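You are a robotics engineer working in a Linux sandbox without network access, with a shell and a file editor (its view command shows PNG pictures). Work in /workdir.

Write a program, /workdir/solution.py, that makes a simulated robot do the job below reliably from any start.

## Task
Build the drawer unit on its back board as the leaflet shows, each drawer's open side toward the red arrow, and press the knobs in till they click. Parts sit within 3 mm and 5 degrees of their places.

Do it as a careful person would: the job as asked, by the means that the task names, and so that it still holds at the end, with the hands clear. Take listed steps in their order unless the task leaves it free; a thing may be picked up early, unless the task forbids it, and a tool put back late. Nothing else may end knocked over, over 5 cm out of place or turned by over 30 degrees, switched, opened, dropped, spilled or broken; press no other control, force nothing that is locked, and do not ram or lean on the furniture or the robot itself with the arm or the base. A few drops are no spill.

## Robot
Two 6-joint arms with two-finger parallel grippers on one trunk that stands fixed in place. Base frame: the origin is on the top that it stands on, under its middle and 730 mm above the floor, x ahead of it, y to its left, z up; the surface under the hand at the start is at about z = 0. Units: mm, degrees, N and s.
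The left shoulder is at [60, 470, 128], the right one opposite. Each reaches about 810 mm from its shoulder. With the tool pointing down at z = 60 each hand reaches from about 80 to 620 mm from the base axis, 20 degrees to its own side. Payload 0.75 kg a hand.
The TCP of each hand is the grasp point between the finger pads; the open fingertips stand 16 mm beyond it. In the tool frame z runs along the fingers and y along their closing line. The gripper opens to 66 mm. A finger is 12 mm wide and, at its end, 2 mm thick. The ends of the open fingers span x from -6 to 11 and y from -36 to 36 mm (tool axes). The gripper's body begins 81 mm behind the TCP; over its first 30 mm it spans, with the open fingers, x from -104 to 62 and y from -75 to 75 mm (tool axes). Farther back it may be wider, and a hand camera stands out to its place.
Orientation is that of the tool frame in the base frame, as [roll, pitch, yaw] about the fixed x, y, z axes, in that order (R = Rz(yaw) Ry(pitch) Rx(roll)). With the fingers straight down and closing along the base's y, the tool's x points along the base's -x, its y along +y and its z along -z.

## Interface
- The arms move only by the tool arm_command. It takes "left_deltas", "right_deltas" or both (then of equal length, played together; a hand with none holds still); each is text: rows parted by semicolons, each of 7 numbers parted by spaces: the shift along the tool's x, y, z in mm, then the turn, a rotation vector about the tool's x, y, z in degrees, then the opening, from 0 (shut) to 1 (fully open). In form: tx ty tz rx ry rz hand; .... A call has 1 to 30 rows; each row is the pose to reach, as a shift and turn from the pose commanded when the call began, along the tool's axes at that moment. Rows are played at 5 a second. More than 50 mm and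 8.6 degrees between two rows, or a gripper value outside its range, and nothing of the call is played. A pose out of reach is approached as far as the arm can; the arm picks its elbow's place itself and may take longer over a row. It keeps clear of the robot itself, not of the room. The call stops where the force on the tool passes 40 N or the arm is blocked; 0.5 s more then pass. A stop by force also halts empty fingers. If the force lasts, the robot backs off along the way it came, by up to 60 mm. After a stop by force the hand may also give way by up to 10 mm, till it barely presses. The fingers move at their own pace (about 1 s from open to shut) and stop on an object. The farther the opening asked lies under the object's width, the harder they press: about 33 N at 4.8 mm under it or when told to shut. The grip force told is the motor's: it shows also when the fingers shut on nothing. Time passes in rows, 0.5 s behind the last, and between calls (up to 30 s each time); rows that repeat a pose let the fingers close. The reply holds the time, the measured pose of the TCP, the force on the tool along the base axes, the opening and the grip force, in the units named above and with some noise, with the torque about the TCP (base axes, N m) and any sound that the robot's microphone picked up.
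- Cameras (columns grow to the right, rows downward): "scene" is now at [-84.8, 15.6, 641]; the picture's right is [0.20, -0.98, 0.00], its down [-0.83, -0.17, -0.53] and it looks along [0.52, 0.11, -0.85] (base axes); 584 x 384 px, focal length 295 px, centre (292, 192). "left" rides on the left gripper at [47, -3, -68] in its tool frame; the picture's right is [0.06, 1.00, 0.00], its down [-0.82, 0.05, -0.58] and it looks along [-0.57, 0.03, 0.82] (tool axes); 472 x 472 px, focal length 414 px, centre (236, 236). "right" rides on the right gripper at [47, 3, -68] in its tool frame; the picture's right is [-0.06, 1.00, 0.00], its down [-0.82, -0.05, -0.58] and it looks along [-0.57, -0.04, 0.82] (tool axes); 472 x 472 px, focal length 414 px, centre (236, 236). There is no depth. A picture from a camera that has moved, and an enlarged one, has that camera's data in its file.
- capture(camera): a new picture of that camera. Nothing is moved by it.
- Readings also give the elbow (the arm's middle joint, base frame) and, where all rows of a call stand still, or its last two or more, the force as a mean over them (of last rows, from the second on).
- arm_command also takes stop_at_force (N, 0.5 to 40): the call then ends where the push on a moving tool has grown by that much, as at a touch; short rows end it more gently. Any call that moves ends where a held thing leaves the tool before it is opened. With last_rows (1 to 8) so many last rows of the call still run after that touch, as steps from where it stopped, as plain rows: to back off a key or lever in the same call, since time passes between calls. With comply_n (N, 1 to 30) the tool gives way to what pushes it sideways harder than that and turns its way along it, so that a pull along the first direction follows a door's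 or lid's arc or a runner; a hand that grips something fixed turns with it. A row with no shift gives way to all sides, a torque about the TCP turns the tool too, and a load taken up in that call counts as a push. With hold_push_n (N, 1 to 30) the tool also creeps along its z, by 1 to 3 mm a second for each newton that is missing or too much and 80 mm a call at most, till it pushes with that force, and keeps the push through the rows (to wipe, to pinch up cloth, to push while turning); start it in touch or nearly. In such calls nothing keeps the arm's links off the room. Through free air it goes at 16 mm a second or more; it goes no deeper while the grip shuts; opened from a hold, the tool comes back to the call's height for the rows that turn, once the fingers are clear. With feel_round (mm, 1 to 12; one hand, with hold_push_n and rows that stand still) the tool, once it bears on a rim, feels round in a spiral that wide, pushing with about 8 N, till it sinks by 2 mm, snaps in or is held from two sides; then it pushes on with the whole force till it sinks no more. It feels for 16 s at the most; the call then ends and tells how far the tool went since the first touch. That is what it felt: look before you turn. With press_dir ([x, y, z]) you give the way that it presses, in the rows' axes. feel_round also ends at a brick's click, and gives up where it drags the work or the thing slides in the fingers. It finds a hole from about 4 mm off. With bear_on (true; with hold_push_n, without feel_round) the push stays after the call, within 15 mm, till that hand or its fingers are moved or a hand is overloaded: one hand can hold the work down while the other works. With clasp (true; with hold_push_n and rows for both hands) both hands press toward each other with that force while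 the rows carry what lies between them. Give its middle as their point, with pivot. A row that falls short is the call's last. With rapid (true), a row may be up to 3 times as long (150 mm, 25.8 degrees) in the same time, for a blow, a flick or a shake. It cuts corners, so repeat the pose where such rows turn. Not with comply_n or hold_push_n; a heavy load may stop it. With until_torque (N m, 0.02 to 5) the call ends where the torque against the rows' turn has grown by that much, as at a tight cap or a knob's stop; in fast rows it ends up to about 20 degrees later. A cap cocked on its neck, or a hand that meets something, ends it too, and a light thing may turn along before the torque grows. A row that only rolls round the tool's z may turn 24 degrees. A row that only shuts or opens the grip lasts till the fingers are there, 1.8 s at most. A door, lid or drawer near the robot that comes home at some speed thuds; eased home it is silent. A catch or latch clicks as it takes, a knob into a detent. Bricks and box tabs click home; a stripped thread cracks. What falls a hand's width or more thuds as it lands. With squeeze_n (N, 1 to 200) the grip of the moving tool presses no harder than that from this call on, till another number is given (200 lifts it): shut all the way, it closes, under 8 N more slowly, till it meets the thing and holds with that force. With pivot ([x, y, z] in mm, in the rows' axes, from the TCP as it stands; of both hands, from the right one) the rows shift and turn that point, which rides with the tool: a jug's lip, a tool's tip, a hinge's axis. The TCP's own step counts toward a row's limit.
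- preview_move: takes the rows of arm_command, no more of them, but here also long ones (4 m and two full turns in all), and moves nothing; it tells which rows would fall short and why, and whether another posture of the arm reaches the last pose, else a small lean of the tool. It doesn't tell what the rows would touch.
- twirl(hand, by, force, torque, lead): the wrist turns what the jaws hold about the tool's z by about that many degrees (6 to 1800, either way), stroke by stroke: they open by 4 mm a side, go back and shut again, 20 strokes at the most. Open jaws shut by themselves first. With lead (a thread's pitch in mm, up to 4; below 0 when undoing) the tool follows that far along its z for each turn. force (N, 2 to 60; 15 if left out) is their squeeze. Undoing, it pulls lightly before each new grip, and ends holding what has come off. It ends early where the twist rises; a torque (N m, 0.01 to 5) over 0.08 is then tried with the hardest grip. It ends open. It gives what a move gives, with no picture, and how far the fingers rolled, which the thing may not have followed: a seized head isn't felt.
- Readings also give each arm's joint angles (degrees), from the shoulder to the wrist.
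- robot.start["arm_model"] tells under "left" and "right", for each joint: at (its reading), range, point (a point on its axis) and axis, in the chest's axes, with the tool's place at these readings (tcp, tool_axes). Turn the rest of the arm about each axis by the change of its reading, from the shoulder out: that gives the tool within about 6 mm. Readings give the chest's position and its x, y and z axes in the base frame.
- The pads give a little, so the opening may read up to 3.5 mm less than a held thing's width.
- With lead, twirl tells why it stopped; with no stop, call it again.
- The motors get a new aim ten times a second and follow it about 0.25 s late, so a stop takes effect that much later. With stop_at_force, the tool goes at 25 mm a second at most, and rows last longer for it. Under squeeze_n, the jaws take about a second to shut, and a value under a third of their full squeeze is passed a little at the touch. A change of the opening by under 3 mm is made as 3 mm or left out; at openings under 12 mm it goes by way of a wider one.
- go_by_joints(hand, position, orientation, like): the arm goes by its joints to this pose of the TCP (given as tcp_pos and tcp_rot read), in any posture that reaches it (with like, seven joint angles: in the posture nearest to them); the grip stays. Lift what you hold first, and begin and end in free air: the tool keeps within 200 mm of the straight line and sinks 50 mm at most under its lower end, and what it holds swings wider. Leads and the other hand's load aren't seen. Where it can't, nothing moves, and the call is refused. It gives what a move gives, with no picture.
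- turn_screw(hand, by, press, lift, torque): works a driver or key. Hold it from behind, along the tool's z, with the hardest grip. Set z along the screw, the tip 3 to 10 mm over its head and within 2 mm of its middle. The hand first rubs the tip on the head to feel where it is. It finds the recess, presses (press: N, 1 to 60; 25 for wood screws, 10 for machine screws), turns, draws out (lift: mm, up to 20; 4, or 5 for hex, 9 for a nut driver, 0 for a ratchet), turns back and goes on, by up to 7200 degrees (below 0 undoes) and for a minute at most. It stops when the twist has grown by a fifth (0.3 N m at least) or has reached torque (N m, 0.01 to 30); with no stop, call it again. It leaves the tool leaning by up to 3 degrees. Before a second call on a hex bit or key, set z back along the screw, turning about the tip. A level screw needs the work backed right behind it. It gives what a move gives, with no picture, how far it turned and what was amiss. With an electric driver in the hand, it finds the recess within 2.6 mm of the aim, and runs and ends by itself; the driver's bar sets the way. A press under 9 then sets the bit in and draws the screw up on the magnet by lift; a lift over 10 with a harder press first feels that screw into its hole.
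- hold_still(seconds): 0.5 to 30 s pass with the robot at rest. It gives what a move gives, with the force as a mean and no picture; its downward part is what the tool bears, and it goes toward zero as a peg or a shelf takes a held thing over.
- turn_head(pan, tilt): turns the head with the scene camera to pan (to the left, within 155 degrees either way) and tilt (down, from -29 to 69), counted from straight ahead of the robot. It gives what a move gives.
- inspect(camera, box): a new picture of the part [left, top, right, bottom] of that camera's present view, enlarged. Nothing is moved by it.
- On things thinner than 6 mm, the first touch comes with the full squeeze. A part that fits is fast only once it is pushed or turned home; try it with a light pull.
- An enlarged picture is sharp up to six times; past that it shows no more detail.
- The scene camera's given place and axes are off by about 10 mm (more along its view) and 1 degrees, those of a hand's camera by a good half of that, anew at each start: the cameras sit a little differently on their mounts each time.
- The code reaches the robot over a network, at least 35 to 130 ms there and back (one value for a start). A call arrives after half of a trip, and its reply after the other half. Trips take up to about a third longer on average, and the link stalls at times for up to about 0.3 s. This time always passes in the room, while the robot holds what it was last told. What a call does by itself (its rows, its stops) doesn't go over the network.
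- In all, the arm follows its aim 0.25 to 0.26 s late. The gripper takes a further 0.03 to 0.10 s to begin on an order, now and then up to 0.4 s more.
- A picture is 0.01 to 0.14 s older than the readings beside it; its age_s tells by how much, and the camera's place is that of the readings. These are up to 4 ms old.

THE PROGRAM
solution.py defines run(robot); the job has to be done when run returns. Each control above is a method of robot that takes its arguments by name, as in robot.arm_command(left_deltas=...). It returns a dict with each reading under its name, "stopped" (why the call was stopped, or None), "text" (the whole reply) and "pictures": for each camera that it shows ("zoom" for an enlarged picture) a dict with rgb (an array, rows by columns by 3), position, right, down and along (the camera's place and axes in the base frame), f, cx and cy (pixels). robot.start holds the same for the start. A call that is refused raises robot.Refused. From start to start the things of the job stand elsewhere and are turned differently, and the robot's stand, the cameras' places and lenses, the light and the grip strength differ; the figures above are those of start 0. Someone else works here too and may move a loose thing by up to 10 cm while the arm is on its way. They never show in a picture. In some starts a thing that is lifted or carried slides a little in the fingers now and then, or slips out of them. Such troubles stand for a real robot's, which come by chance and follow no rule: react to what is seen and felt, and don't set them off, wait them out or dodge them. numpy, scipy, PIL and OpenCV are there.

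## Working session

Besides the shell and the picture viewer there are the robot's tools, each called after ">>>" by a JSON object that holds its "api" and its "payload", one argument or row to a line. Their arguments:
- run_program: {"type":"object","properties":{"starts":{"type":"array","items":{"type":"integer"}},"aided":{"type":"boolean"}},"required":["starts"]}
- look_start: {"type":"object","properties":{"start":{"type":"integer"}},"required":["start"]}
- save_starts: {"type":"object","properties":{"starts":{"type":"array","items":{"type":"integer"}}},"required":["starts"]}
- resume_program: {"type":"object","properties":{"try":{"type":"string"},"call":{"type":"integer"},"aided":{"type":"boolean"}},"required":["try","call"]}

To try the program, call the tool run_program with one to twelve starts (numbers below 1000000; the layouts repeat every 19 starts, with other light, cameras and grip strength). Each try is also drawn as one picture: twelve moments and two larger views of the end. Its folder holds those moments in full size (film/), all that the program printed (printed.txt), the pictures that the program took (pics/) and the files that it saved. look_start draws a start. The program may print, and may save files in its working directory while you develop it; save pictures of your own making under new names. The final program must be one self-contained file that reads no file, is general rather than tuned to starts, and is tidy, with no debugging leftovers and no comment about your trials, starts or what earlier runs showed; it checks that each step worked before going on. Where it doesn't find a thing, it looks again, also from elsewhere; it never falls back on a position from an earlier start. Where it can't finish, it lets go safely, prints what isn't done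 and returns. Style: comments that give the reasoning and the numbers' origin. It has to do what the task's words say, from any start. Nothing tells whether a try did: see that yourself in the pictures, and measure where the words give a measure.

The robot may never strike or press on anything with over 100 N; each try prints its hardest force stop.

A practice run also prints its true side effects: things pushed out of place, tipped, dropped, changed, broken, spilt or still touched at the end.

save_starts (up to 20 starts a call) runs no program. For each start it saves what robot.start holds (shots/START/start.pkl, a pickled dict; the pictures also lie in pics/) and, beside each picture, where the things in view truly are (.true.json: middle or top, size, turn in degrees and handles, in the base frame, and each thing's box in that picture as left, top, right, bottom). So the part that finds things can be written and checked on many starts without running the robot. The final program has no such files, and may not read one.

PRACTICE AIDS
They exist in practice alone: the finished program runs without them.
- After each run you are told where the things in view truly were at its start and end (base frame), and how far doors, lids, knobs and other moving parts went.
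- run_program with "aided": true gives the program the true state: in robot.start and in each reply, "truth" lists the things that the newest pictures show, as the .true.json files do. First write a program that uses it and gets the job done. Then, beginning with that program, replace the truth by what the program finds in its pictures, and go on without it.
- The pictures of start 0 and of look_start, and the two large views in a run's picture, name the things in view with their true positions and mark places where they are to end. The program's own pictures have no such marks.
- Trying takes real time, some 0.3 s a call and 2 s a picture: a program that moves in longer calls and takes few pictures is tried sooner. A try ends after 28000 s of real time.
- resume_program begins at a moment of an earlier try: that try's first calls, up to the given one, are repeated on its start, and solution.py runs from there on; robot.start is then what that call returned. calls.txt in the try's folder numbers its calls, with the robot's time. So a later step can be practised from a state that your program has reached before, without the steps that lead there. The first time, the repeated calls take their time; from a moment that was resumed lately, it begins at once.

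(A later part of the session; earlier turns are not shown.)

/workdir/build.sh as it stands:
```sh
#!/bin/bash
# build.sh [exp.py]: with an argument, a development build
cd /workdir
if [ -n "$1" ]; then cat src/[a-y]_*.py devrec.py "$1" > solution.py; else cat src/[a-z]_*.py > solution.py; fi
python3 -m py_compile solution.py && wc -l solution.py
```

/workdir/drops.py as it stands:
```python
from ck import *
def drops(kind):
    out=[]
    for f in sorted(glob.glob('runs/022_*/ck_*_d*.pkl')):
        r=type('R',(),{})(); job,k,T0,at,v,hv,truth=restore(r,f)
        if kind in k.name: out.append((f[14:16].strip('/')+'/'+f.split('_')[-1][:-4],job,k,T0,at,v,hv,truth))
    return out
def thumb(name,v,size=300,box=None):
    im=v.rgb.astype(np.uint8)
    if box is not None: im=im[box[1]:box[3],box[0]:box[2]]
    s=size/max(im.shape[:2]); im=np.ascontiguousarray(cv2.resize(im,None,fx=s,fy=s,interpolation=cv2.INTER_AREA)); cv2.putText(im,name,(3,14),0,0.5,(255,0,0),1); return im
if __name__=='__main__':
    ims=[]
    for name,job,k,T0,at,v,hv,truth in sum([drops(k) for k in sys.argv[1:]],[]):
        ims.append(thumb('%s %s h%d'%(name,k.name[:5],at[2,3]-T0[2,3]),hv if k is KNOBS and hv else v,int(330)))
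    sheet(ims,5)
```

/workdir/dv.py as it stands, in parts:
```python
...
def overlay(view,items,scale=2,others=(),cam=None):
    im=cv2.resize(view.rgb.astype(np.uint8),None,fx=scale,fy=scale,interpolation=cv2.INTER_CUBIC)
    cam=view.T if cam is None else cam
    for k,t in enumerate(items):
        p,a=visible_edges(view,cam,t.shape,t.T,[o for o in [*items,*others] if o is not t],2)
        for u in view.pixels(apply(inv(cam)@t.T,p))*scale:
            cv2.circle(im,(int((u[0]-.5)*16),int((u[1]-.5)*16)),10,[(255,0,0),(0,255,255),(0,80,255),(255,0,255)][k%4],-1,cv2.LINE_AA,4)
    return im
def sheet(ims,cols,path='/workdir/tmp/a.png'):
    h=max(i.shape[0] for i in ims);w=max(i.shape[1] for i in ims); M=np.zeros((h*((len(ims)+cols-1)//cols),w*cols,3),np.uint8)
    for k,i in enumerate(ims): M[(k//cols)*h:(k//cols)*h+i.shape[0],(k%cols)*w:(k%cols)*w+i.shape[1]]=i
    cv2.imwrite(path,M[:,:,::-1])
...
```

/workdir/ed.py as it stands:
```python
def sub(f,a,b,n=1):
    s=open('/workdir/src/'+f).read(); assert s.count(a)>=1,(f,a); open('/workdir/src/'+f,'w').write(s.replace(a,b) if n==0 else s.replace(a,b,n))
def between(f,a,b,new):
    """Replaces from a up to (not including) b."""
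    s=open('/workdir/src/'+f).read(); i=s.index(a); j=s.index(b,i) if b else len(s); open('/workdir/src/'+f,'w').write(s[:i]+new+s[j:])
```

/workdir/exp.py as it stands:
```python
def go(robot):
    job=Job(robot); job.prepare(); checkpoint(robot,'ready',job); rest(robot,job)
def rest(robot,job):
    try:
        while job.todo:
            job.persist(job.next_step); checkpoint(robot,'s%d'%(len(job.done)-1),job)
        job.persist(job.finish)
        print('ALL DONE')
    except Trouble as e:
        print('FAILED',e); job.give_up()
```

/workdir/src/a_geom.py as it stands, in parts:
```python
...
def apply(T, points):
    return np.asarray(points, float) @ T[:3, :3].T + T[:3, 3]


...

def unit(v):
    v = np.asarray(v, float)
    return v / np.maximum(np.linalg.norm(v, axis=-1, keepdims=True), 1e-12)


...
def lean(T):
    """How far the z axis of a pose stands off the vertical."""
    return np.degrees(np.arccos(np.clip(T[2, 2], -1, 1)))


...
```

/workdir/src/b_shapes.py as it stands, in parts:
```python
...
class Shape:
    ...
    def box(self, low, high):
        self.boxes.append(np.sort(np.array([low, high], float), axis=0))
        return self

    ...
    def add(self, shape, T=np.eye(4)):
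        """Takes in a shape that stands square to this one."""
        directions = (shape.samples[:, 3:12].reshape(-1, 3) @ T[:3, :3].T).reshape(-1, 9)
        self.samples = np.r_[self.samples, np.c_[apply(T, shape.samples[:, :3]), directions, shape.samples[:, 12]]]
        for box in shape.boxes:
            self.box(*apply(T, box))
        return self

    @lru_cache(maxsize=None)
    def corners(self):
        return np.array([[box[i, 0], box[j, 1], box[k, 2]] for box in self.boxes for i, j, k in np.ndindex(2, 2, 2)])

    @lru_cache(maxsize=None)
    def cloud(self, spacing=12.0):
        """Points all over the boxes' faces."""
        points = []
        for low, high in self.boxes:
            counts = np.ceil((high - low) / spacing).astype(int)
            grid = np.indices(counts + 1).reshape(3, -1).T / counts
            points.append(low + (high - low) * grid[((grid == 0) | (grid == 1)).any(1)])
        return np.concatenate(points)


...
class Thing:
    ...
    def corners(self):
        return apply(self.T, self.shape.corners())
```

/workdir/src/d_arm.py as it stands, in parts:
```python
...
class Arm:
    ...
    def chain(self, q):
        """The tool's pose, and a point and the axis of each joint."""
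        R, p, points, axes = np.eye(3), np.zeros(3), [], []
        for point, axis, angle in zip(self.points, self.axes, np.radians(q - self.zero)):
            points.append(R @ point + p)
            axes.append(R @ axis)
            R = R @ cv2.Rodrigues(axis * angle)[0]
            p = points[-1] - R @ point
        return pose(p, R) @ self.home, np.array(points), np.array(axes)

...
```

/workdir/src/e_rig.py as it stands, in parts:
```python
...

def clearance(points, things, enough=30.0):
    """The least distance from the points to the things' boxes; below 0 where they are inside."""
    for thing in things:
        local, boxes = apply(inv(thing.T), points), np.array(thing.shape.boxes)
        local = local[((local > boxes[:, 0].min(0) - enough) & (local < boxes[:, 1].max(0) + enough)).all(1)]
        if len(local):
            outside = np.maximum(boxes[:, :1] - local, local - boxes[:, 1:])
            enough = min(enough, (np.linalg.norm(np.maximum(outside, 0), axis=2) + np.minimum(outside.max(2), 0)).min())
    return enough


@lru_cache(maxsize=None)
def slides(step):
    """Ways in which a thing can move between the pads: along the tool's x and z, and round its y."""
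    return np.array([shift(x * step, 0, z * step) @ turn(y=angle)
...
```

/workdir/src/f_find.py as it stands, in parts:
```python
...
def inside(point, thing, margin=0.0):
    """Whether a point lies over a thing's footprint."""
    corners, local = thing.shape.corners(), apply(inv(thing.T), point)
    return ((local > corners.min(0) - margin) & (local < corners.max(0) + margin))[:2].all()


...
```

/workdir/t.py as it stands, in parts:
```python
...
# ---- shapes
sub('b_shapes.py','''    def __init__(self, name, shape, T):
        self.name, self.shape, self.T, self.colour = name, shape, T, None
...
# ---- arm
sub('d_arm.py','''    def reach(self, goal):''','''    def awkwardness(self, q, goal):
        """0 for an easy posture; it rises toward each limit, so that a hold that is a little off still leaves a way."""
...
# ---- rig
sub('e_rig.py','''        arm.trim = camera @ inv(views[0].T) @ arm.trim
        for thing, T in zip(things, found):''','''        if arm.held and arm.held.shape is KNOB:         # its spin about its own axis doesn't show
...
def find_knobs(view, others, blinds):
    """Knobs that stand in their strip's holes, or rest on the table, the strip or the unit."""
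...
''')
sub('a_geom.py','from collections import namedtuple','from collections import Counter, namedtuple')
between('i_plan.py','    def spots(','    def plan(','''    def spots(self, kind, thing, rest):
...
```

```bash
cd /workdir && cat ed.py && python3 - <<'E'
from ed import *
between('e_rig.py','def clearance','@lru_cache(maxsize=None)\ndef slides','''def clearance(points, things, enough=30.0):
    """The least distance from the points to the things' boxes; below 0 where they are inside."""
    points = np.ascontiguousarray(points.T)
    for thing in things:
        middles, halves = thing.shape.extents()
        local = thing.T[:3, :3].T @ (points - thing.T[:3, 3:])
        local = local[:, (abs(local - middles[0]) < halves[0] + enough).all(0)]
        if local.size:
            outside = abs(local - middles[1:]) - halves[1:]
            enough = min(enough, (np.sqrt((np.maximum(outside, 0) ** 2).sum(1)) + np.minimum(outside.max(1), 0)).min())
    return enough


''')
sub('b_shapes.py','''    @lru_cache(maxsize=None)
    def cloud(''','''    @lru_cache(maxsize=None)
    def extents(self):
        """The middles and half sizes, as columns, of a box round the whole and then of each box."""
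        boxes = np.array([[self.corners().min(0), self.corners().max(0)], *self.boxes])[..., None]
        return boxes.mean(1), np.ptp(boxes, axis=1) / 2

    @lru_cache(maxsize=None)
    def cloud(''')
sub('a_geom.py','''def unit(v):''','''def cross(a, b):
    """As np.cross, which is slow on small arrays."""
    a, b = np.asarray(a, float), np.asarray(b, float)
    return a[..., [1, 2, 0]] * b[..., [2, 0, 1]] - a[..., [2, 0, 1]] * b[..., [1, 2, 0]]


def unit(v):''')
E
git diff --stat 2>/dev/null | tail -1; sed -n 1,22p src/e_rig.py; export OMP_NUM_THREADS=1 OPENBLAS_NUM_THREADS=1; python3 - <<'E'
from dv import *
import timeit
a=np.random.rand(6,3);b=np.random.rand(6,3)
print(timeit.timeit(lambda:np.cross(a,b),number=10000),timeit.timeit(lambda:cross(a,b),number=10000))
print(timeit.timeit(lambda:cv2.Rodrigues(a[0]),number=10000),timeit.timeit(lambda:Rotation.from_rotvec(a).as_matrix(),number=10000))
E
```

```text
def sub(f,a,b,n=1):
    s=open('/workdir/src/'+f).read(); assert s.count(a)>=1,(f,a); open('/workdir/src/'+f,'w').write(s.replace(a,b) if n==0 else s.replace(a,b,n))
def between(f,a,b,new):
    """Replaces from a up to (not including) b."""
    s=open('/workdir/src/'+f).read(); i=s.index(a); j=s.index(b,i) if b else len(s); open('/workdir/src/'+f,'w').write(s[:i]+new+s[j:])


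# ---------------------------------------------------------------- the robot as a whole
class Trouble(Exception):
    """A step did not work."""


def clearance(points, things, enough=30.0):
    """The least distance from the points to the things' boxes; below 0 where they are inside."""
    points = np.ascontiguousarray(points.T)
    for thing in things:
        middles, halves = thing.shape.extents()
        local = thing.T[:3, :3].T @ (points - thing.T[:3, 3:])
        local = local[:, (abs(local - middles[0]) < halves[0] + enough).all(0)]
        if local.size:
            outside = abs(local - middles[1:]) - halves[1:]
            enough = min(enough, (np.sqrt((np.maximum(outside, 0) ** 2).sum(1)) + np.minimum(outside.max(1), 0)).min())
    return enough


@lru_cache(maxsize=None)
def slides(step):
0.14077598199946806 0.08762207399922772
0.05200741700173239 0.03672802799701458
```

```bash
cd /workdir && python3 - <<'E'
from ed import *
between('a_geom.py','def cross(a, b)','def unit(v)','')
sub('d_arm.py','''        for point, axis, angle in zip(self.points, self.axes, np.radians(q - self.zero)):
            points.append(R @ point + p)
            axes.append(R @ axis)
            R = R @ cv2.Rodrigues(axis * angle)[0]
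''','''        turns = Rotation.from_rotvec(self.axes * np.radians(q - self.zero)[:, None]).as_matrix()
        for point, axis, turned in zip(self.points, self.axes, turns):
            points.append(R @ point + p)
            axes.append(R @ axis)
            R = R @ turned
''')
E
export OMP_NUM_THREADS=1 OPENBLAS_NUM_THREADS=1; timeout 500 python3 tw.py "[3]" 19
cat > t7.py <<'E'
from drops import *
ims=[]
for name,job,k,T0,at,v,hv,truth in drops('knob'):
    if hv is None: print(name,'no hand view'); continue
    hv.heed=1.0; t=time.time()
    others=[x for x in job.things if x.name!='knob']
    ks=find_knobs(hv,others,[])
    print(name,'%.1fs'%(time.time()-t),[(apply(q.T,[0,0,13]).round().tolist(),round(lean(q.T)),round(q.share,2)) for q in ks])
    im=overlay(hv,ks,330/max(hv.size),others); cv2.putText(im,name,(3,14),0,0.5,(255,0,0),1); ims.append(im)
sheet(ims,5)
E
python3 t7.py
```

```text
3 strain 0 l10/0 l0/0 l6/0 l0/0 l0/0 l7/0 l14/0 l33/30 l22/20 r33/60 l44/30 r44/40 r44/60 l23/45pl8 r24/50pl8 r17/15pl8 r60/15>l9/40pl8 r57/15>r6/45pl8 NONEpl8 91.0s
14/d4 1.6s [([415.0, -276.0, 23.0], 0, np.float64(0.79)), ([466.0, -275.0, 23.0], 0, np.float64(0.72)), ([259.0, -328.0, 9.0], 90, np.float64(0.57)), ([354.0, -314.0, 8.0], 70, np.float64(0.54))]
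14/d5 1.3s [([415.0, -277.0, 23.0], 0, np.float64(0.66)), ([353.0, -315.0, 8.0], 70, np.float64(0.66)), ([530.0, -278.0, 8.0], 70, np.float64(0.59))]
15/d6 1.4s [([470.0, -330.0, 23.0], 0, np.float64(0.78)), ([391.0, -407.0, 9.0], 90, np.float64(0.6)), ([418.0, -399.0, 8.0], 70, np.float64(0.48))]
15/d7 1.2s [([257.0, -391.0, 9.0], 90, np.float64(0.62)), ([217.0, -363.0, 13.0], 180, np.float64(0.58))]
15/d8 1.3s [([470.0, -265.0, 8.0], 70, np.float64(0.55)), ([392.0, -406.0, 9.0], 90, np.float64(0.51))]
2/d4 1.6s [([196.0, -266.0, 23.0], 0, np.float64(0.76)), ([329.0, -239.0, 9.0], 90, np.float64(0.38)), ([192.0, -337.0, 9.0], 90, np.float64(0.37))]
2/d5 1.1s [([192.0, -337.0, 9.0], 90, np.float64(0.65)), ([145.0, -195.0, 8.0], 70, np.float64(0.62))]
26/d7 2.0s [([206.0, -217.0, 23.0], 0, np.float64(0.73)), ([252.0, -264.0, 9.0], 90, np.float64(0.68)), ([456.0, -219.0, 23.0], 0, np.float64(0.63)), ([499.0, -250.0, 8.0], 70, np.float64(0.47)), ([211.0, -293.0, 9.0], 90, np.float64(0.47))]
33/d7 1.2s [([481.0, -304.0, 8.0], 70, np.float64(0.75)), ([482.0, -274.0, 23.0], 0, np.float64(0.7)), ([418.0, -300.0, 9.0], 90, np.float64(0.6))]
37/d4 1.1s [([412.0, -214.0, 23.0], 0, np.float64(0.75)), ([462.0, -215.0, 23.0], 0, np.float64(0.73))]
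37/d5 2.0s [([462.0, -216.0, 23.0], 0, np.float64(0.77)), ([412.0, -215.0, 23.0], 0, np.float64(0.76)), ([315.0, -271.0, 8.0], 70, np.float64(0.68)), ([206.0, -312.0, 9.0], 90, np.float64(0.46)), ([176.0, -243.0, 9.0], 90, np.float64(0.36))]
37/d6 1.3s [([462.0, -214.0, 23.0], 0, np.float64(0.77)), ([313.0, -269.0, 8.0], 70, np.float64(0.52)), ([372.0, -227.0, 9.0], 90, np.float64(0.42))]
5/d3 1.1s [([466.0, -217.0, 23.0], 0, np.float64(0.65)), ([366.0, -217.0, 23.0], 0, np.float64(0.65)), ([510.0, -287.0, 9.0], 90, np.float64(0.48))]
5/d4 1.1s [([466.0, -218.0, 23.0], 0, np.float64(0.8)), ([366.0, -99.0, 8.0], 70, np.float64(0.63))]
5/d5 1.7s [([465.0, -217.0, 23.0], 0, np.float64(0.68)), ([232.0, -276.0, 9.0], 90, np.float64(0.6)), ([289.0, -288.0, 8.0], 70, np.float64(0.53)), ([509.0, -286.0, 9.0], 90, np.float64(0.48)), ([216.0, -216.0, 23.0], 0, np.float64(0.44))]
```

View /workdir/tmp/a.png

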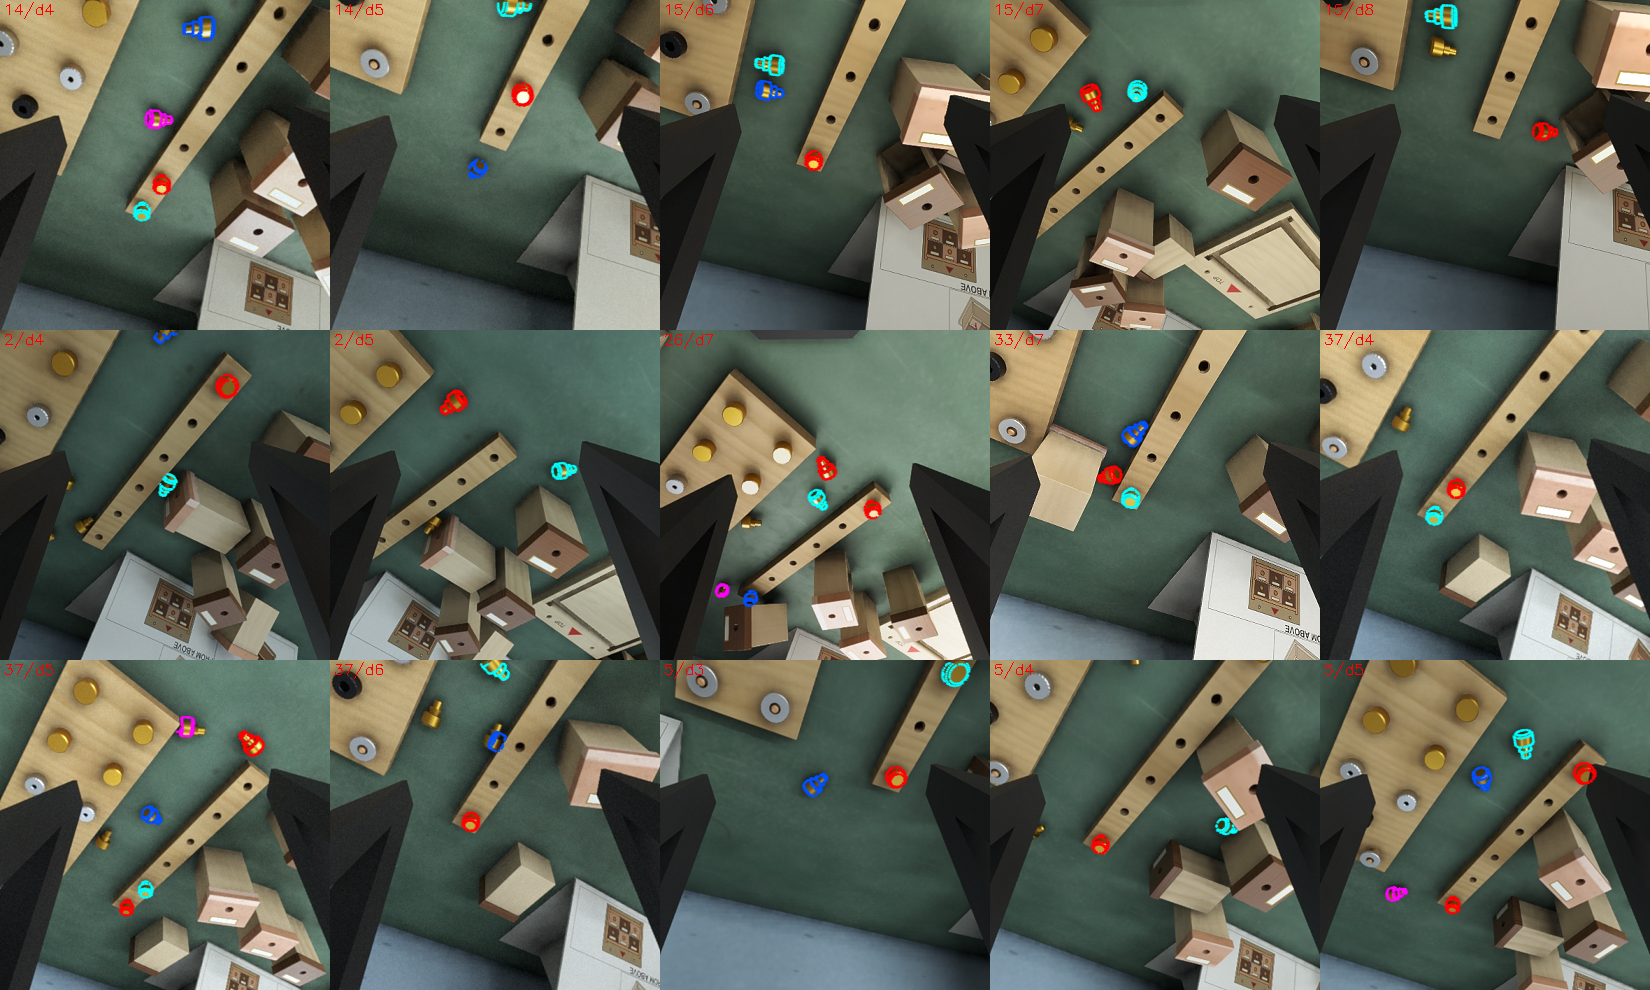

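```bash
cd /workdir && ./build.sh exp.py
```

```text
2278 solution.py
```

>>> {"api": "run_program", "payload": {
  "starts": [20,26,33,42,44,46,47,48]
}}

```text
start 20: the program ran to its end; ended at 1265 s after 645 calls; force stops 0; side effects: none; picture: runs/023_start20/film.png
truly, at the start (base frame, mm): grooved back board middle [235.0, 129.0, 9.0], turned -173.0 degrees; short divider middle [207.0, 385.0, 46.0], turned -90.0 degrees; short divider middle [248.0, 385.0, 46.0], turned -90.0 degrees; long divider middle [289.0, 385.0, 46.0], turned -90.0 degrees; cross board middle [330.0, 385.0, 50.0], turned -90.0 degrees; cross board middle [371.0, 385.0, 50.0], turned -90.0 degrees; side board middle [412.0, 385.0, 50.0], turned -90.0 degrees; side board middle [453.0, 385.0, 50.0], turned -90.0 degrees; pale drawer middle [212.0, -47.0, 44.0], turned -94.0 degrees; dark drawer middle [135.0, -109.0, 44.0], turned -101.0 degrees; pale drawer middle [262.0, -151.0, 44.0], turned -121.0 degrees; dark drawer middle [300.0, -35.0, 44.0], turned -55.0 degrees; pale drawer middle [435.0, 23.0, 44.0], turned -76.0 degrees; dark drawer middle [463.0, -159.0, 44.0], turned -96.0 degrees; brass knob middle [169.0, -244.0, 9.0], turned -54.0 degrees; brass knob middle [165.0, -281.0, 9.0], turned 92.0 degrees
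truly, at the end (base frame, mm): grooved back board middle [251.0, 139.0, 9.0], turned -172.0 degrees; short divider middle [280.0, 155.0, 56.0], turned -82.0 degrees; short divider middle [216.0, 146.0, 56.0], turned -82.0 degrees; long divider middle [248.0, 151.0, 56.0], turned -172.0 degrees; cross board middle [256.0, 94.0, 52.0], turned 8.0 degrees; cross board middle [241.0, 207.0, 52.0], turned -172.0 degrees; side board middle [150.0, 137.0, 52.0], turned -82.0 degrees; side board middle [347.0, 165.0, 52.0], turned 98.0 degrees; pale drawer middle [253.0, 125.0, 62.0], turned -172.0 degrees; dark drawer middle [189.0, 115.0, 62.0], turned -172.0 degrees; pale drawer middle [181.0, 168.0, 62.0], turned -172.0 degrees; dark drawer middle [316.0, 134.0, 62.0], turned -172.0 degrees; pale drawer middle [308.0, 186.0, 62.0], turned -172.0 degrees; dark drawer middle [244.0, 177.0, 62.0], turned -172.0 degrees; brass knob middle [243.0, 182.0, 112.0], turned 61.0 degrees; brass knob middle [307.0, 191.0, 112.0], turned 59.0 degrees
ALL DONE
real 2408 sim 1264 calls 645

start 26: the program ran to its end; ended at 1390 s after 701 calls; force stops 0; side effects: none; picture: runs/023_start26/film.png
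truly, at the start (base frame, mm): grooved back board middle [318.0, 129.0, 9.0], turned -93.0 degrees; short divider middle [207.0, 385.0, 46.0], turned -90.0 degrees; short divider middle [248.0, 385.0, 46.0], turned -90.0 degrees; long divider middle [289.0, 385.0, 46.0], turned -90.0 degrees; cross board middle [330.0, 385.0, 50.0], turned -90.0 degrees; cross board middle [371.0, 385.0, 50.0], turned -90.0 degrees; side board middle [412.0, 385.0, 50.0], turned -90.0 degrees; side board middle [453.0, 385.0, 50.0], turned -90.0 degrees; pale drawer middle [168.0, 64.0, 44.0], turned -94.0 degrees; dark drawer middle [176.0, -92.0, 44.0], turned -109.0 degrees; pale drawer middle [335.0, -156.0, 44.0], turned 59.0 degrees; dark drawer middle [269.0, -58.0, 44.0], turned -113.0 degrees; pale drawer middle [375.0, -54.0, 44.0], turned -105.0 degrees; dark drawer middle [469.0, -148.0, 44.0], turned -92.0 degrees; brass knob middle [210.0, -215.0, 23.0], turned 90.0 degrees; brass knob middle [215.0, -290.0, 9.0], turned -114.0 degrees
truly, at the end (base frame, mm): grooved back board middle [320.0, 133.0, 9.0], turned -92.0 degrees; short divider middle [309.0, 166.0, 56.0], turned -2.0 degrees; short divider middle [307.0, 102.0, 56.0], turned -2.0 degrees; long divider middle [308.0, 133.0, 56.0], turned -92.0 degrees; cross board middle [365.0, 131.0, 52.0], turned 88.0 degrees; cross board middle [250.0, 136.0, 52.0], turned -92.0 degrees; side board middle [312.0, 233.0, 52.0], turned 178.0 degrees; side board middle [304.0, 34.0, 52.0], turned -2.0 degrees; pale drawer middle [335.0, 132.0, 62.0], turned -92.0 degrees; dark drawer middle [332.0, 68.0, 62.0], turned -92.0 degrees; pale drawer middle [278.0, 70.0, 62.0], turned -92.0 degrees; dark drawer middle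 [338.0, 196.0, 62.0], turned -92.0 degrees; pale drawer middle [284.0, 199.0, 62.0], turned -92.0 degrees; dark drawer middle [281.0, 134.0, 62.0], turned -92.0 degrees; brass knob middle [333.0, 197.0, 112.0], turned 30.0 degrees; brass knob middle [327.0, 68.0, 112.0], turned -83.0 degrees
ALL DONE
real 2678 sim 1389 calls 701

start 33: the program ran to its end; ended at 502 s after 350 calls; force stops 0; side effects: cab end1 is still touched; picture: runs/023_start33/film.png
truly, at the start (base frame, mm): grooved back board middle [186.0, 56.0, 9.0], turned 3.0 degrees; short divider middle [207.0, 335.0, 46.0], turned -90.0 degrees; short divider middle [248.0, 335.0, 46.0], turned -90.0 degrees; long divider middle [289.0, 335.0, 46.0], turned -90.0 degrees; cross board middle [330.0, 335.0, 50.0], turned -90.0 degrees; cross board middle [371.0, 335.0, 50.0], turned -90.0 degrees; side board middle [412.0, 335.0, 50.0], turned -90.0 degrees; side board middle [453.0, 335.0, 50.0], turned -90.0 degrees; pale drawer middle [215.0, -117.0, 44.0], turned -87.0 degrees; dark drawer middle [211.0, -207.0, 44.0], turned -84.0 degrees; pale drawer middle [307.0, -183.0, 44.0], turned -91.0 degrees; dark drawer middle [293.0, -100.0, 44.0], turned -73.0 degrees; pale drawer middle [383.0, -39.0, 44.0], turned -117.0 degrees; dark drawer middle [375.0, -175.0, 44.0], turned -89.0 degrees; brass knob middle [174.0, -281.0, 9.0], turned -132.0 degrees; brass knob middle [168.0, -322.0, 9.0], turned -7.0 degrees
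truly, at the end (base frame, mm): grooved back board middle [273.0, 102.0, 9.0], turned 3.0 degrees; short divider middle [207.0, 335.0, 46.0], turned -90.0 degrees; short divider middle [248.0, 335.0, 46.0], turned -90.0 degrees; long divider middle [289.0, 335.0, 46.0], turned -90.0 degrees; cross board middle [270.0, 146.0, 52.0], turned -177.0 degrees; cross board middle [290.0, 464.0, 237.0], turned -1.0 degrees; side board middle [175.0, 85.0, 52.0], turned -87.0 degrees; side board middle [372.0, 94.0, 52.0], turned 93.0 degrees; pale drawer middle [215.0, -117.0, 44.0], turned -87.0 degrees; dark drawer middle [211.0, -207.0, 44.0], turned -84.0 degrees; pale drawer middle [307.0, -183.0, 44.0], turned -91.0 degrees; dark drawer middle [293.0, -100.0, 44.0], turned -73.0 degrees; pale drawer middle [383.0, -39.0, 44.0], turned -117.0 degrees; dark drawer middle [375.0, -175.0, 44.0], turned -89.0 degrees; brass knob middle [174.0, -281.0, 9.0], turned -132.0 degrees; brass knob middle [168.0, -322.0, 9.0], turned -7.0 degrees
FAILED the unit or the held part isn't where it should be
Trouble('there is no room to set the cross board down')
real 901 sim 500 calls 350

start 42: the program ran to its end; ended at 1355 s after 649 calls; force stops 0; side effects: none; picture: runs/023_start42/film.png
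truly, at the start (base frame, mm): grooved back board middle [295.0, 89.0, 9.0], turned -173.0 degrees; short divider middle [207.0, 335.0, 46.0], turned -90.0 degrees; short divider middle [248.0, 335.0, 46.0], turned -90.0 degrees; long divider middle [289.0, 335.0, 46.0], turned -90.0 degrees; cross board middle [330.0, 335.0, 50.0], turned -90.0 degrees; cross board middle [371.0, 335.0, 50.0], turned -90.0 degrees; side board middle [412.0, 335.0, 50.0], turned -90.0 degrees; side board middle [453.0, 335.0, 50.0], turned -90.0 degrees; pale drawer middle [121.0, -80.0, 44.0], turned -117.0 degrees; dark drawer middle [175.0, -204.0, 44.0], turned -93.0 degrees; pale drawer middle [322.0, -219.0, 44.0], turned -85.0 degrees; dark drawer middle [298.0, -89.0, 44.0], turned -64.0 degrees; pale drawer middle [406.0, -75.0, 44.0], turned -94.0 degrees; dark drawer middle [407.0, -178.0, 44.0], turned -97.0 degrees; brass knob middle [210.0, -265.0, 23.0], turned 90.0 degrees; brass knob middle [152.0, -302.0, 9.0], turned 153.0 degrees
truly, at the end (base frame, mm): grooved back board middle [295.0, 90.0, 9.0], turned -172.0 degrees; short divider middle [325.0, 107.0, 56.0], turned -82.0 degrees; short divider middle [262.0, 99.0, 56.0], turned -83.0 degrees; long divider middle [293.0, 102.0, 56.0], turned -172.0 degrees; cross board middle [300.0, 46.0, 52.0], turned 8.0 degrees; cross board middle [286.0, 159.0, 52.0], turned -172.0 degrees; side board middle [195.0, 90.0, 52.0], turned -82.0 degrees; side board middle [391.0, 116.0, 52.0], turned 98.0 degrees; pale drawer middle [226.0, 120.0, 62.0], turned -172.0 degrees; dark drawer middle [360.0, 84.0, 62.0], turned -172.0 degrees; pale drawer middle [353.0, 137.0, 62.0], turned -173.0 degrees; dark drawer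 middle [233.0, 67.0, 62.0], turned -172.0 degrees; pale drawer middle [296.0, 75.0, 62.0], turned -173.0 degrees; dark drawer middle [290.0, 130.0, 62.0], turned -172.0 degrees; brass knob middle [296.0, 80.0, 112.0], turned -83.0 degrees; brass knob middle [289.0, 135.0, 112.0], turned -119.0 degrees
ALL DONE
real 2672 sim 1354 calls 649

start 44: the program ran to its end; ended at 146 s after 171 calls; force stops 0; side effects: none; picture: runs/023_start44/film.png
truly, at the start (base frame, mm): grooved back board middle [281.0, 117.0, 9.0], turned -4.0 degrees; short divider middle [207.0, 335.0, 46.0], turned -90.0 degrees; short divider middle [248.0, 335.0, 46.0], turned -90.0 degrees; long divider middle [289.0, 335.0, 46.0], turned -90.0 degrees; cross board middle [330.0, 335.0, 50.0], turned -90.0 degrees; cross board middle [371.0, 335.0, 50.0], turned -90.0 degrees; side board middle [412.0, 335.0, 50.0], turned -90.0 degrees; side board middle [453.0, 335.0, 50.0], turned -90.0 degrees; pale drawer middle [203.0, -82.0, 44.0], turned -76.0 degrees; dark drawer middle [112.0, -100.0, 44.0], turned -99.0 degrees; pale drawer middle [322.0, -188.0, 44.0], turned -76.0 degrees; dark drawer middle [307.0, -38.0, 44.0], turned -99.0 degrees; pale drawer middle [417.0, -43.0, 44.0], turned 51.0 degrees; dark drawer middle [529.0, -135.0, 44.0], turned -107.0 degrees; brass knob middle [173.0, -293.0, 9.0], turned 68.0 degrees; brass knob middle [178.0, -336.0, 9.0], turned 175.0 degrees
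truly, at the end (base frame, mm): grooved back board middle [281.0, 118.0, 9.0], turned -4.0 degrees; short divider middle [207.0, 335.0, 46.0], turned -90.0 degrees; short divider middle [248.0, 335.0, 46.0], turned -90.0 degrees; long divider middle [289.0, 335.0, 46.0], turned -90.0 degrees; cross board middle [330.0, 335.0, 50.0], turned -90.0 degrees; cross board middle [371.0, 335.0, 50.0], turned -90.0 degrees; side board middle [378.0, 99.0, 52.0], turned 86.0 degrees; side board middle [481.0, 336.0, 48.0], turned -90.0 degrees; pale drawer middle [203.0, -82.0, 44.0], turned -76.0 degrees; dark drawer middle [112.0, -100.0, 44.0], turned -99.0 degrees; pale drawer middle [322.0, -188.0, 44.0], turned -76.0 degrees; dark drawer middle [307.0, -38.0, 44.0], turned -99.0 degrees; pale drawer middle [417.0, -43.0, 44.0], turned 51.0 degrees; dark drawer middle [529.0, -135.0, 44.0], turned -107.0 degrees; brass knob middle [173.0, -293.0, 9.0], turned 68.0 degrees; brass knob middle [178.0, -336.0, 9.0], turned 175.0 degrees
FAILED no side board is within reach
real 299 sim 131 calls 171

start 46: the program ran to its end; ended at 1207 s after 679 calls; force stops 0; side effects: none; picture: runs/023_start46/film.png
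truly, at the start (base frame, mm): grooved back board middle [252.0, 132.0, 9.0], turned 6.0 degrees; short divider middle [207.0, 385.0, 46.0], turned -90.0 degrees; short divider middle [248.0, 385.0, 46.0], turned -90.0 degrees; long divider middle [289.0, 385.0, 46.0], turned -90.0 degrees; cross board middle [330.0, 385.0, 50.0], turned -90.0 degrees; cross board middle [371.0, 385.0, 50.0], turned -90.0 degrees; side board middle [412.0, 385.0, 50.0], turned -90.0 degrees; side board middle [453.0, 385.0, 50.0], turned -90.0 degrees; pale drawer middle [166.0, -57.0, 44.0], turned -85.0 degrees; dark drawer middle [209.0, -146.0, 44.0], turned -117.0 degrees; pale drawer middle [317.0, -153.0, 44.0], turned -119.0 degrees; dark drawer middle [240.0, -24.0, 44.0], turned -91.0 degrees; pale drawer middle [362.0, -51.0, 44.0], turned -112.0 degrees; dark drawer middle [413.0, -154.0, 44.0], turned -89.0 degrees; brass knob middle [136.0, -272.0, 9.0], turned 132.0 degrees; brass knob middle [175.0, -271.0, 9.0], turned -155.0 degrees
truly, at the end (base frame, mm): grooved back board middle [267.0, 133.0, 9.0], turned 7.0 degrees; short divider middle [236.0, 117.0, 56.0], turned -83.0 degrees; short divider middle [299.0, 125.0, 56.0], turned -83.0 degrees; long divider middle [268.0, 121.0, 56.0], turned 7.0 degrees; cross board middle [261.0, 177.0, 52.0], turned -173.0 degrees; cross board middle [275.0, 64.0, 52.0], turned 7.0 degrees; side board middle [170.0, 108.0, 52.0], turned -83.0 degrees; side board middle [367.0, 133.0, 52.0], turned 97.0 degrees; pale drawer middle [335.0, 102.0, 62.0], turned 7.0 degrees; dark drawer middle [328.0, 156.0, 62.0], turned 7.0 degrees; pale drawer middle [208.0, 86.0, 62.0], turned 7.0 degrees; dark drawer middle [201.0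, 140.0, 62.0], turned 7.0 degrees; pale drawer middle [264.0, 147.0, 62.0], turned 7.0 degrees; dark drawer middle [271.0, 95.0, 62.0], turned 7.0 degrees; brass knob middle [335.0, 97.0, 112.0], turned -62.0 degrees; brass knob middle [209.0, 81.0, 112.0], turned -72.0 degrees
ALL DONE
real 2301 sim 1206 calls 679

start 47: the program ran to its end; ended at 1509 s after 762 calls; force stops 0; side effects: none; picture: runs/023_start47/film.png
truly, at the start (base frame, mm): grooved back board middle [273.0, 118.0, 9.0], turned -174.0 degrees; short divider middle [207.0, 385.0, 46.0], turned -90.0 degrees; short divider middle [248.0, 385.0, 46.0], turned -90.0 degrees; long divider middle [289.0, 385.0, 46.0], turned -90.0 degrees; cross board middle [330.0, 385.0, 50.0], turned -90.0 degrees; cross board middle [371.0, 385.0, 50.0], turned -90.0 degrees; side board middle [412.0, 385.0, 50.0], turned -90.0 degrees; side board middle [453.0, 385.0, 50.0], turned -90.0 degrees; pale drawer middle [239.0, -60.0, 44.0], turned -90.0 degrees; dark drawer middle [169.0, -149.0, 44.0], turned -71.0 degrees; pale drawer middle [264.0, -169.0, 44.0], turned -95.0 degrees; dark drawer middle [317.0, -82.0, 44.0], turned -65.0 degrees; pale drawer middle [401.0, -60.0, 44.0], turned 97.0 degrees; dark drawer middle [418.0, -151.0, 44.0], turned -92.0 degrees; brass knob middle [210.0, -215.0, 23.0], turned 90.0 degrees; brass knob middle [230.0, -298.0, 9.0], turned 16.0 degrees
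truly, at the end (base frame, mm): grooved back board middle [273.0, 113.0, 9.0], turned -173.0 degrees; short divider middle [304.0, 130.0, 56.0], turned -84.0 degrees; short divider middle [240.0, 122.0, 56.0], turned -83.0 degrees; long divider middle [272.0, 126.0, 56.0], turned -173.0 degrees; cross board middle [279.0, 69.0, 52.0], turned 7.0 degrees; cross board middle [266.0, 183.0, 52.0], turned -173.0 degrees; side board middle [371.0, 138.0, 52.0], turned 97.0 degrees; side board middle [173.0, 114.0, 52.0], turned -83.0 degrees; pale drawer middle [275.0, 99.0, 62.0], turned -173.0 degrees; dark drawer middle [211.0, 92.0, 62.0], turned -173.0 degrees; pale drawer middle [205.0, 144.0, 62.0], turned -173.0 degrees; dark drawer middle [339.0, 106.0, 62.0], turned -173.0 degrees; pale drawer middle [333.0, 160.0, 62.0], turned -173.0 degrees; dark drawer middle [268.0, 153.0, 62.0], turned -173.0 degrees; brass knob middle [210.0, 97.0, 112.0], turned 6.0 degrees; brass knob middle [204.0, 149.0, 112.0], turned -56.0 degrees
ALL DONE
real 2849 sim 1508 calls 762

start 48: the program ran to its end; ended at 1122 s after 598 calls; force stops 0; side effects: none; picture: runs/023_start48/film.png
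truly, at the start (base frame, mm): grooved back board middle [222.0, 91.0, 9.0], turned -12.0 degrees; short divider middle [207.0, 335.0, 46.0], turned -90.0 degrees; short divider middle [248.0, 335.0, 46.0], turned -90.0 degrees; long divider middle [289.0, 335.0, 46.0], turned -90.0 degrees; cross board middle [330.0, 335.0, 50.0], turned -90.0 degrees; cross board middle [371.0, 335.0, 50.0], turned -90.0 degrees; side board middle [412.0, 335.0, 50.0], turned -90.0 degrees; side board middle [453.0, 335.0, 50.0], turned -90.0 degrees; pale drawer middle [160.0, -81.0, 44.0], turned -83.0 degrees; dark drawer middle [139.0, -199.0, 44.0], turned -103.0 degrees; pale drawer middle [226.0, -191.0, 44.0], turned -59.0 degrees; dark drawer middle [290.0, -96.0, 44.0], turned -120.0 degrees; pale drawer middle [395.0, -81.0, 44.0], turned -81.0 degrees; dark drawer middle [415.0, -180.0, 44.0], turned -99.0 degrees; brass knob middle [210.0, -265.0, 23.0], turned 90.0 degrees; brass knob middle [218.0, -306.0, 9.0], turned 46.0 degrees
truly, at the end (base frame, mm): grooved back board middle [263.0, 84.0, 9.0], turned -27.0 degrees; short divider middle [229.0, 88.0, 56.0], turned 63.0 degrees; short divider middle [285.0, 59.0, 56.0], turned 63.0 degrees; long divider middle [257.0, 73.0, 56.0], turned -27.0 degrees; cross board middle [283.0, 124.0, 52.0], turned 153.0 degrees; cross board middle [231.0, 23.0, 52.0], turned -27.0 degrees; side board middle [169.0, 119.0, 52.0], turned -117.0 degrees; side board middle [345.0, 28.0, 52.0], turned 63.0 degrees; pale drawer middle [301.0, 19.0, 62.0], turned -27.0 degrees; dark drawer middle [245.0, 49.0, 62.0], turned -28.0 degrees; pale drawer middle [187.0, 79.0, 62.0], turned -27.0 degrees; dark drawer middle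 [212.0, 126.0, 62.0], turned -27.0 degrees; pale drawer middle [269.0, 98.0, 62.0], turned -27.0 degrees; dark drawer middle [326.0, 68.0, 62.0], turned -27.0 degrees; brass knob middle [324.0, 63.0, 112.0], turned -86.0 degrees; brass knob middle [299.0, 15.0, 112.0], turned -97.0 degrees
ALL DONE
real 2227 sim 1121 calls 598
```

```bash
cd /workdir && cp -r src tmp/src_r23 && python3 dg.py 23; ls runs/023_start20 runs/023_start20/film | head -60
```

```text
== 20 draw | S(l) i. | S(l) i. | C(l) i...... | C(l) i...... | L(l) i...... | Sh(l) i.... | Sh(l) i.... | D(l20) i.. | D(l20) i.. | D(l40) i.. | D(l10) i.. | D(r20>) | D(l) i.. | D(l50) i.. | K(r50) i.P | K(r45) i.P | K(r15) i.P | K(r15>) | K(l45) i.P | K(r20>) | K(l45) i.P | K(r25>) | K(l45) i.pP
== 26 | S(l) i. | S(l) i. | C(l) i...... | C(l) i...... | L(l) i...... | Sh(l) i.... | Sh(l) i..F1+ i.F0- i.... | D(l10) i.. | D(l20) i.. | D(l40) i.. | D(l30) i.. | D(r50) i.. | D(r>) | D(l10) i.. | K(l45) i.P | K(r50) i.P | K(r15) i.P | K(r>) | K(l45) i.F0+ i.P | K(r>) | K(r45) i.P | K(r20>)
   T[a knob isn't where it was @629] | K(r>)
   T[the fingers didn't close on the knob @641] | K(r>) !! | K(r20>) | K(r45) i.P
== 33 draw | S(l) i. | S(l) i. | C(l) i...... | C(l) i......... STR [ 8.81 -0.09] left i........
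   T[the unit or the held part isn't where it should be @240] i !! i !! i !! i !! i !! i !!  
== 42 | S(l) i. | S(l) i. | C(l) i...... | C(l) i...... | L(l) i........ | Sh(l) i.... | Sh(l) i.... | D(r50) i.. | D(l30) i.. | D(l20) i.. | D(r>) | D(l20) i.. | D(r>) | D(l20) i.. | D(l40) i.. | K(r45) i.P | K(r45) i.P | K(r15) i.P | K(r>) | K(l40) i.P | K(r20>) | K(r40) i.P | K(r20>) | K(r45) i.P
== 44 | S(l)
   T[the left arm stopped: stopped in row 4 (left hand): the held thing left the @38] | S(l) i. | S:none
   T[no side board is within reach @77] | S:none !! | S:none !! | S:none !! | S:none !! | S:none !! | S:none !!
== 46 draw | S(l) i. | S(l)
   T[the left arm stopped: stopped in row 4 (left hand): the held thing left the @82] | S(l) i. | C(l) i...... | C(l) i...... | L(l) i...... | Sh(l) i.F0- i.... | Sh(l) i.... | D(l) i.. | D(l20) i.. | D(l30) i.. | D(r30) i.. | D(r40) i.. | D(l20) i.. | K(r50) i.P | K(r45) i.P | K(r40) i.P | K(r15) i.P | K(r15)
   T[a knob isn't where it was @573] | K(r15) i.P | K:none
   T[no knob is to be seen @643] | K(r20) i.P
== 47 | S(l) i. | S(l) i. | C(l) i...... | C(l) i...... | L(l) i....... STR [6.32 0.05] left i...... STR [ 6.45 -0.11] left i........ | Sh(l) i.... | Sh(l) i.... | D(l20) i.. | D(l10) i.. | D(r>) | D(l10) i.. | D(l30) i.. | D(r10>) | D(l10) i.. | D(l40)
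   T[the left arm stopped: stopped in row 6 (left hand): the held thing left the @517] | D(r38>) | D(l20>) | D(l10) i.. | K(r50) i.P | K(r45) i.P | K(r40) i.P | K(r40) i.P | K(r15>) | K(r40) i.P | K(r20>) | K(r45) i.P
== 48 draw | S(l) i. | S(l) i. | C(l) i...... | C(l) i...... | L(l) i...... | Sh(l) i.... | Sh(l) i.... | D(l30>) | D(l) i.. | D(l30) i.. | D(r30) i.. | D(r50) i.. | D(r20) i.. | D(r30) i.. | K(r45) i.P | K(r45) i.P | K(r45) i.P | K(r40) i.P | K(r15) i.P | K(r20) i.P
runs/023_start20:
calls.pkl
calls.txt
ck_032_ready.pkl
ck_075_s0.pkl
ck_097_s1.pkl
ck_139_s2.pkl
ck_179_s3.pkl
ck_219_s4.pkl
ck_248_s5.pkl
ck_280_s6.pkl
ck_305_s7.pkl
ck_329_s8.pkl
ck_354_s9.pkl
ck_378_s10.pkl
ck_419_s11.pkl
ck_444_s12.pkl
ck_477_s13.pkl
ck_501_s14.pkl
ck_523_s15.pkl
ck_562_s16.pkl
ck_601_s17.pkl
ck_642_s18.pkl
film
film.png
notes.txt
pics
printed.txt
solution.py
start.pkl

runs/023_start20/film:
00_0s.png
01_37s.png
02_81s.png
03_128s.png
04_185s.png
05_265s.png
06_420s.png
07_592s.png
08_782s.png
09_947s.png
10_1120s.png
11_1265s.png
```

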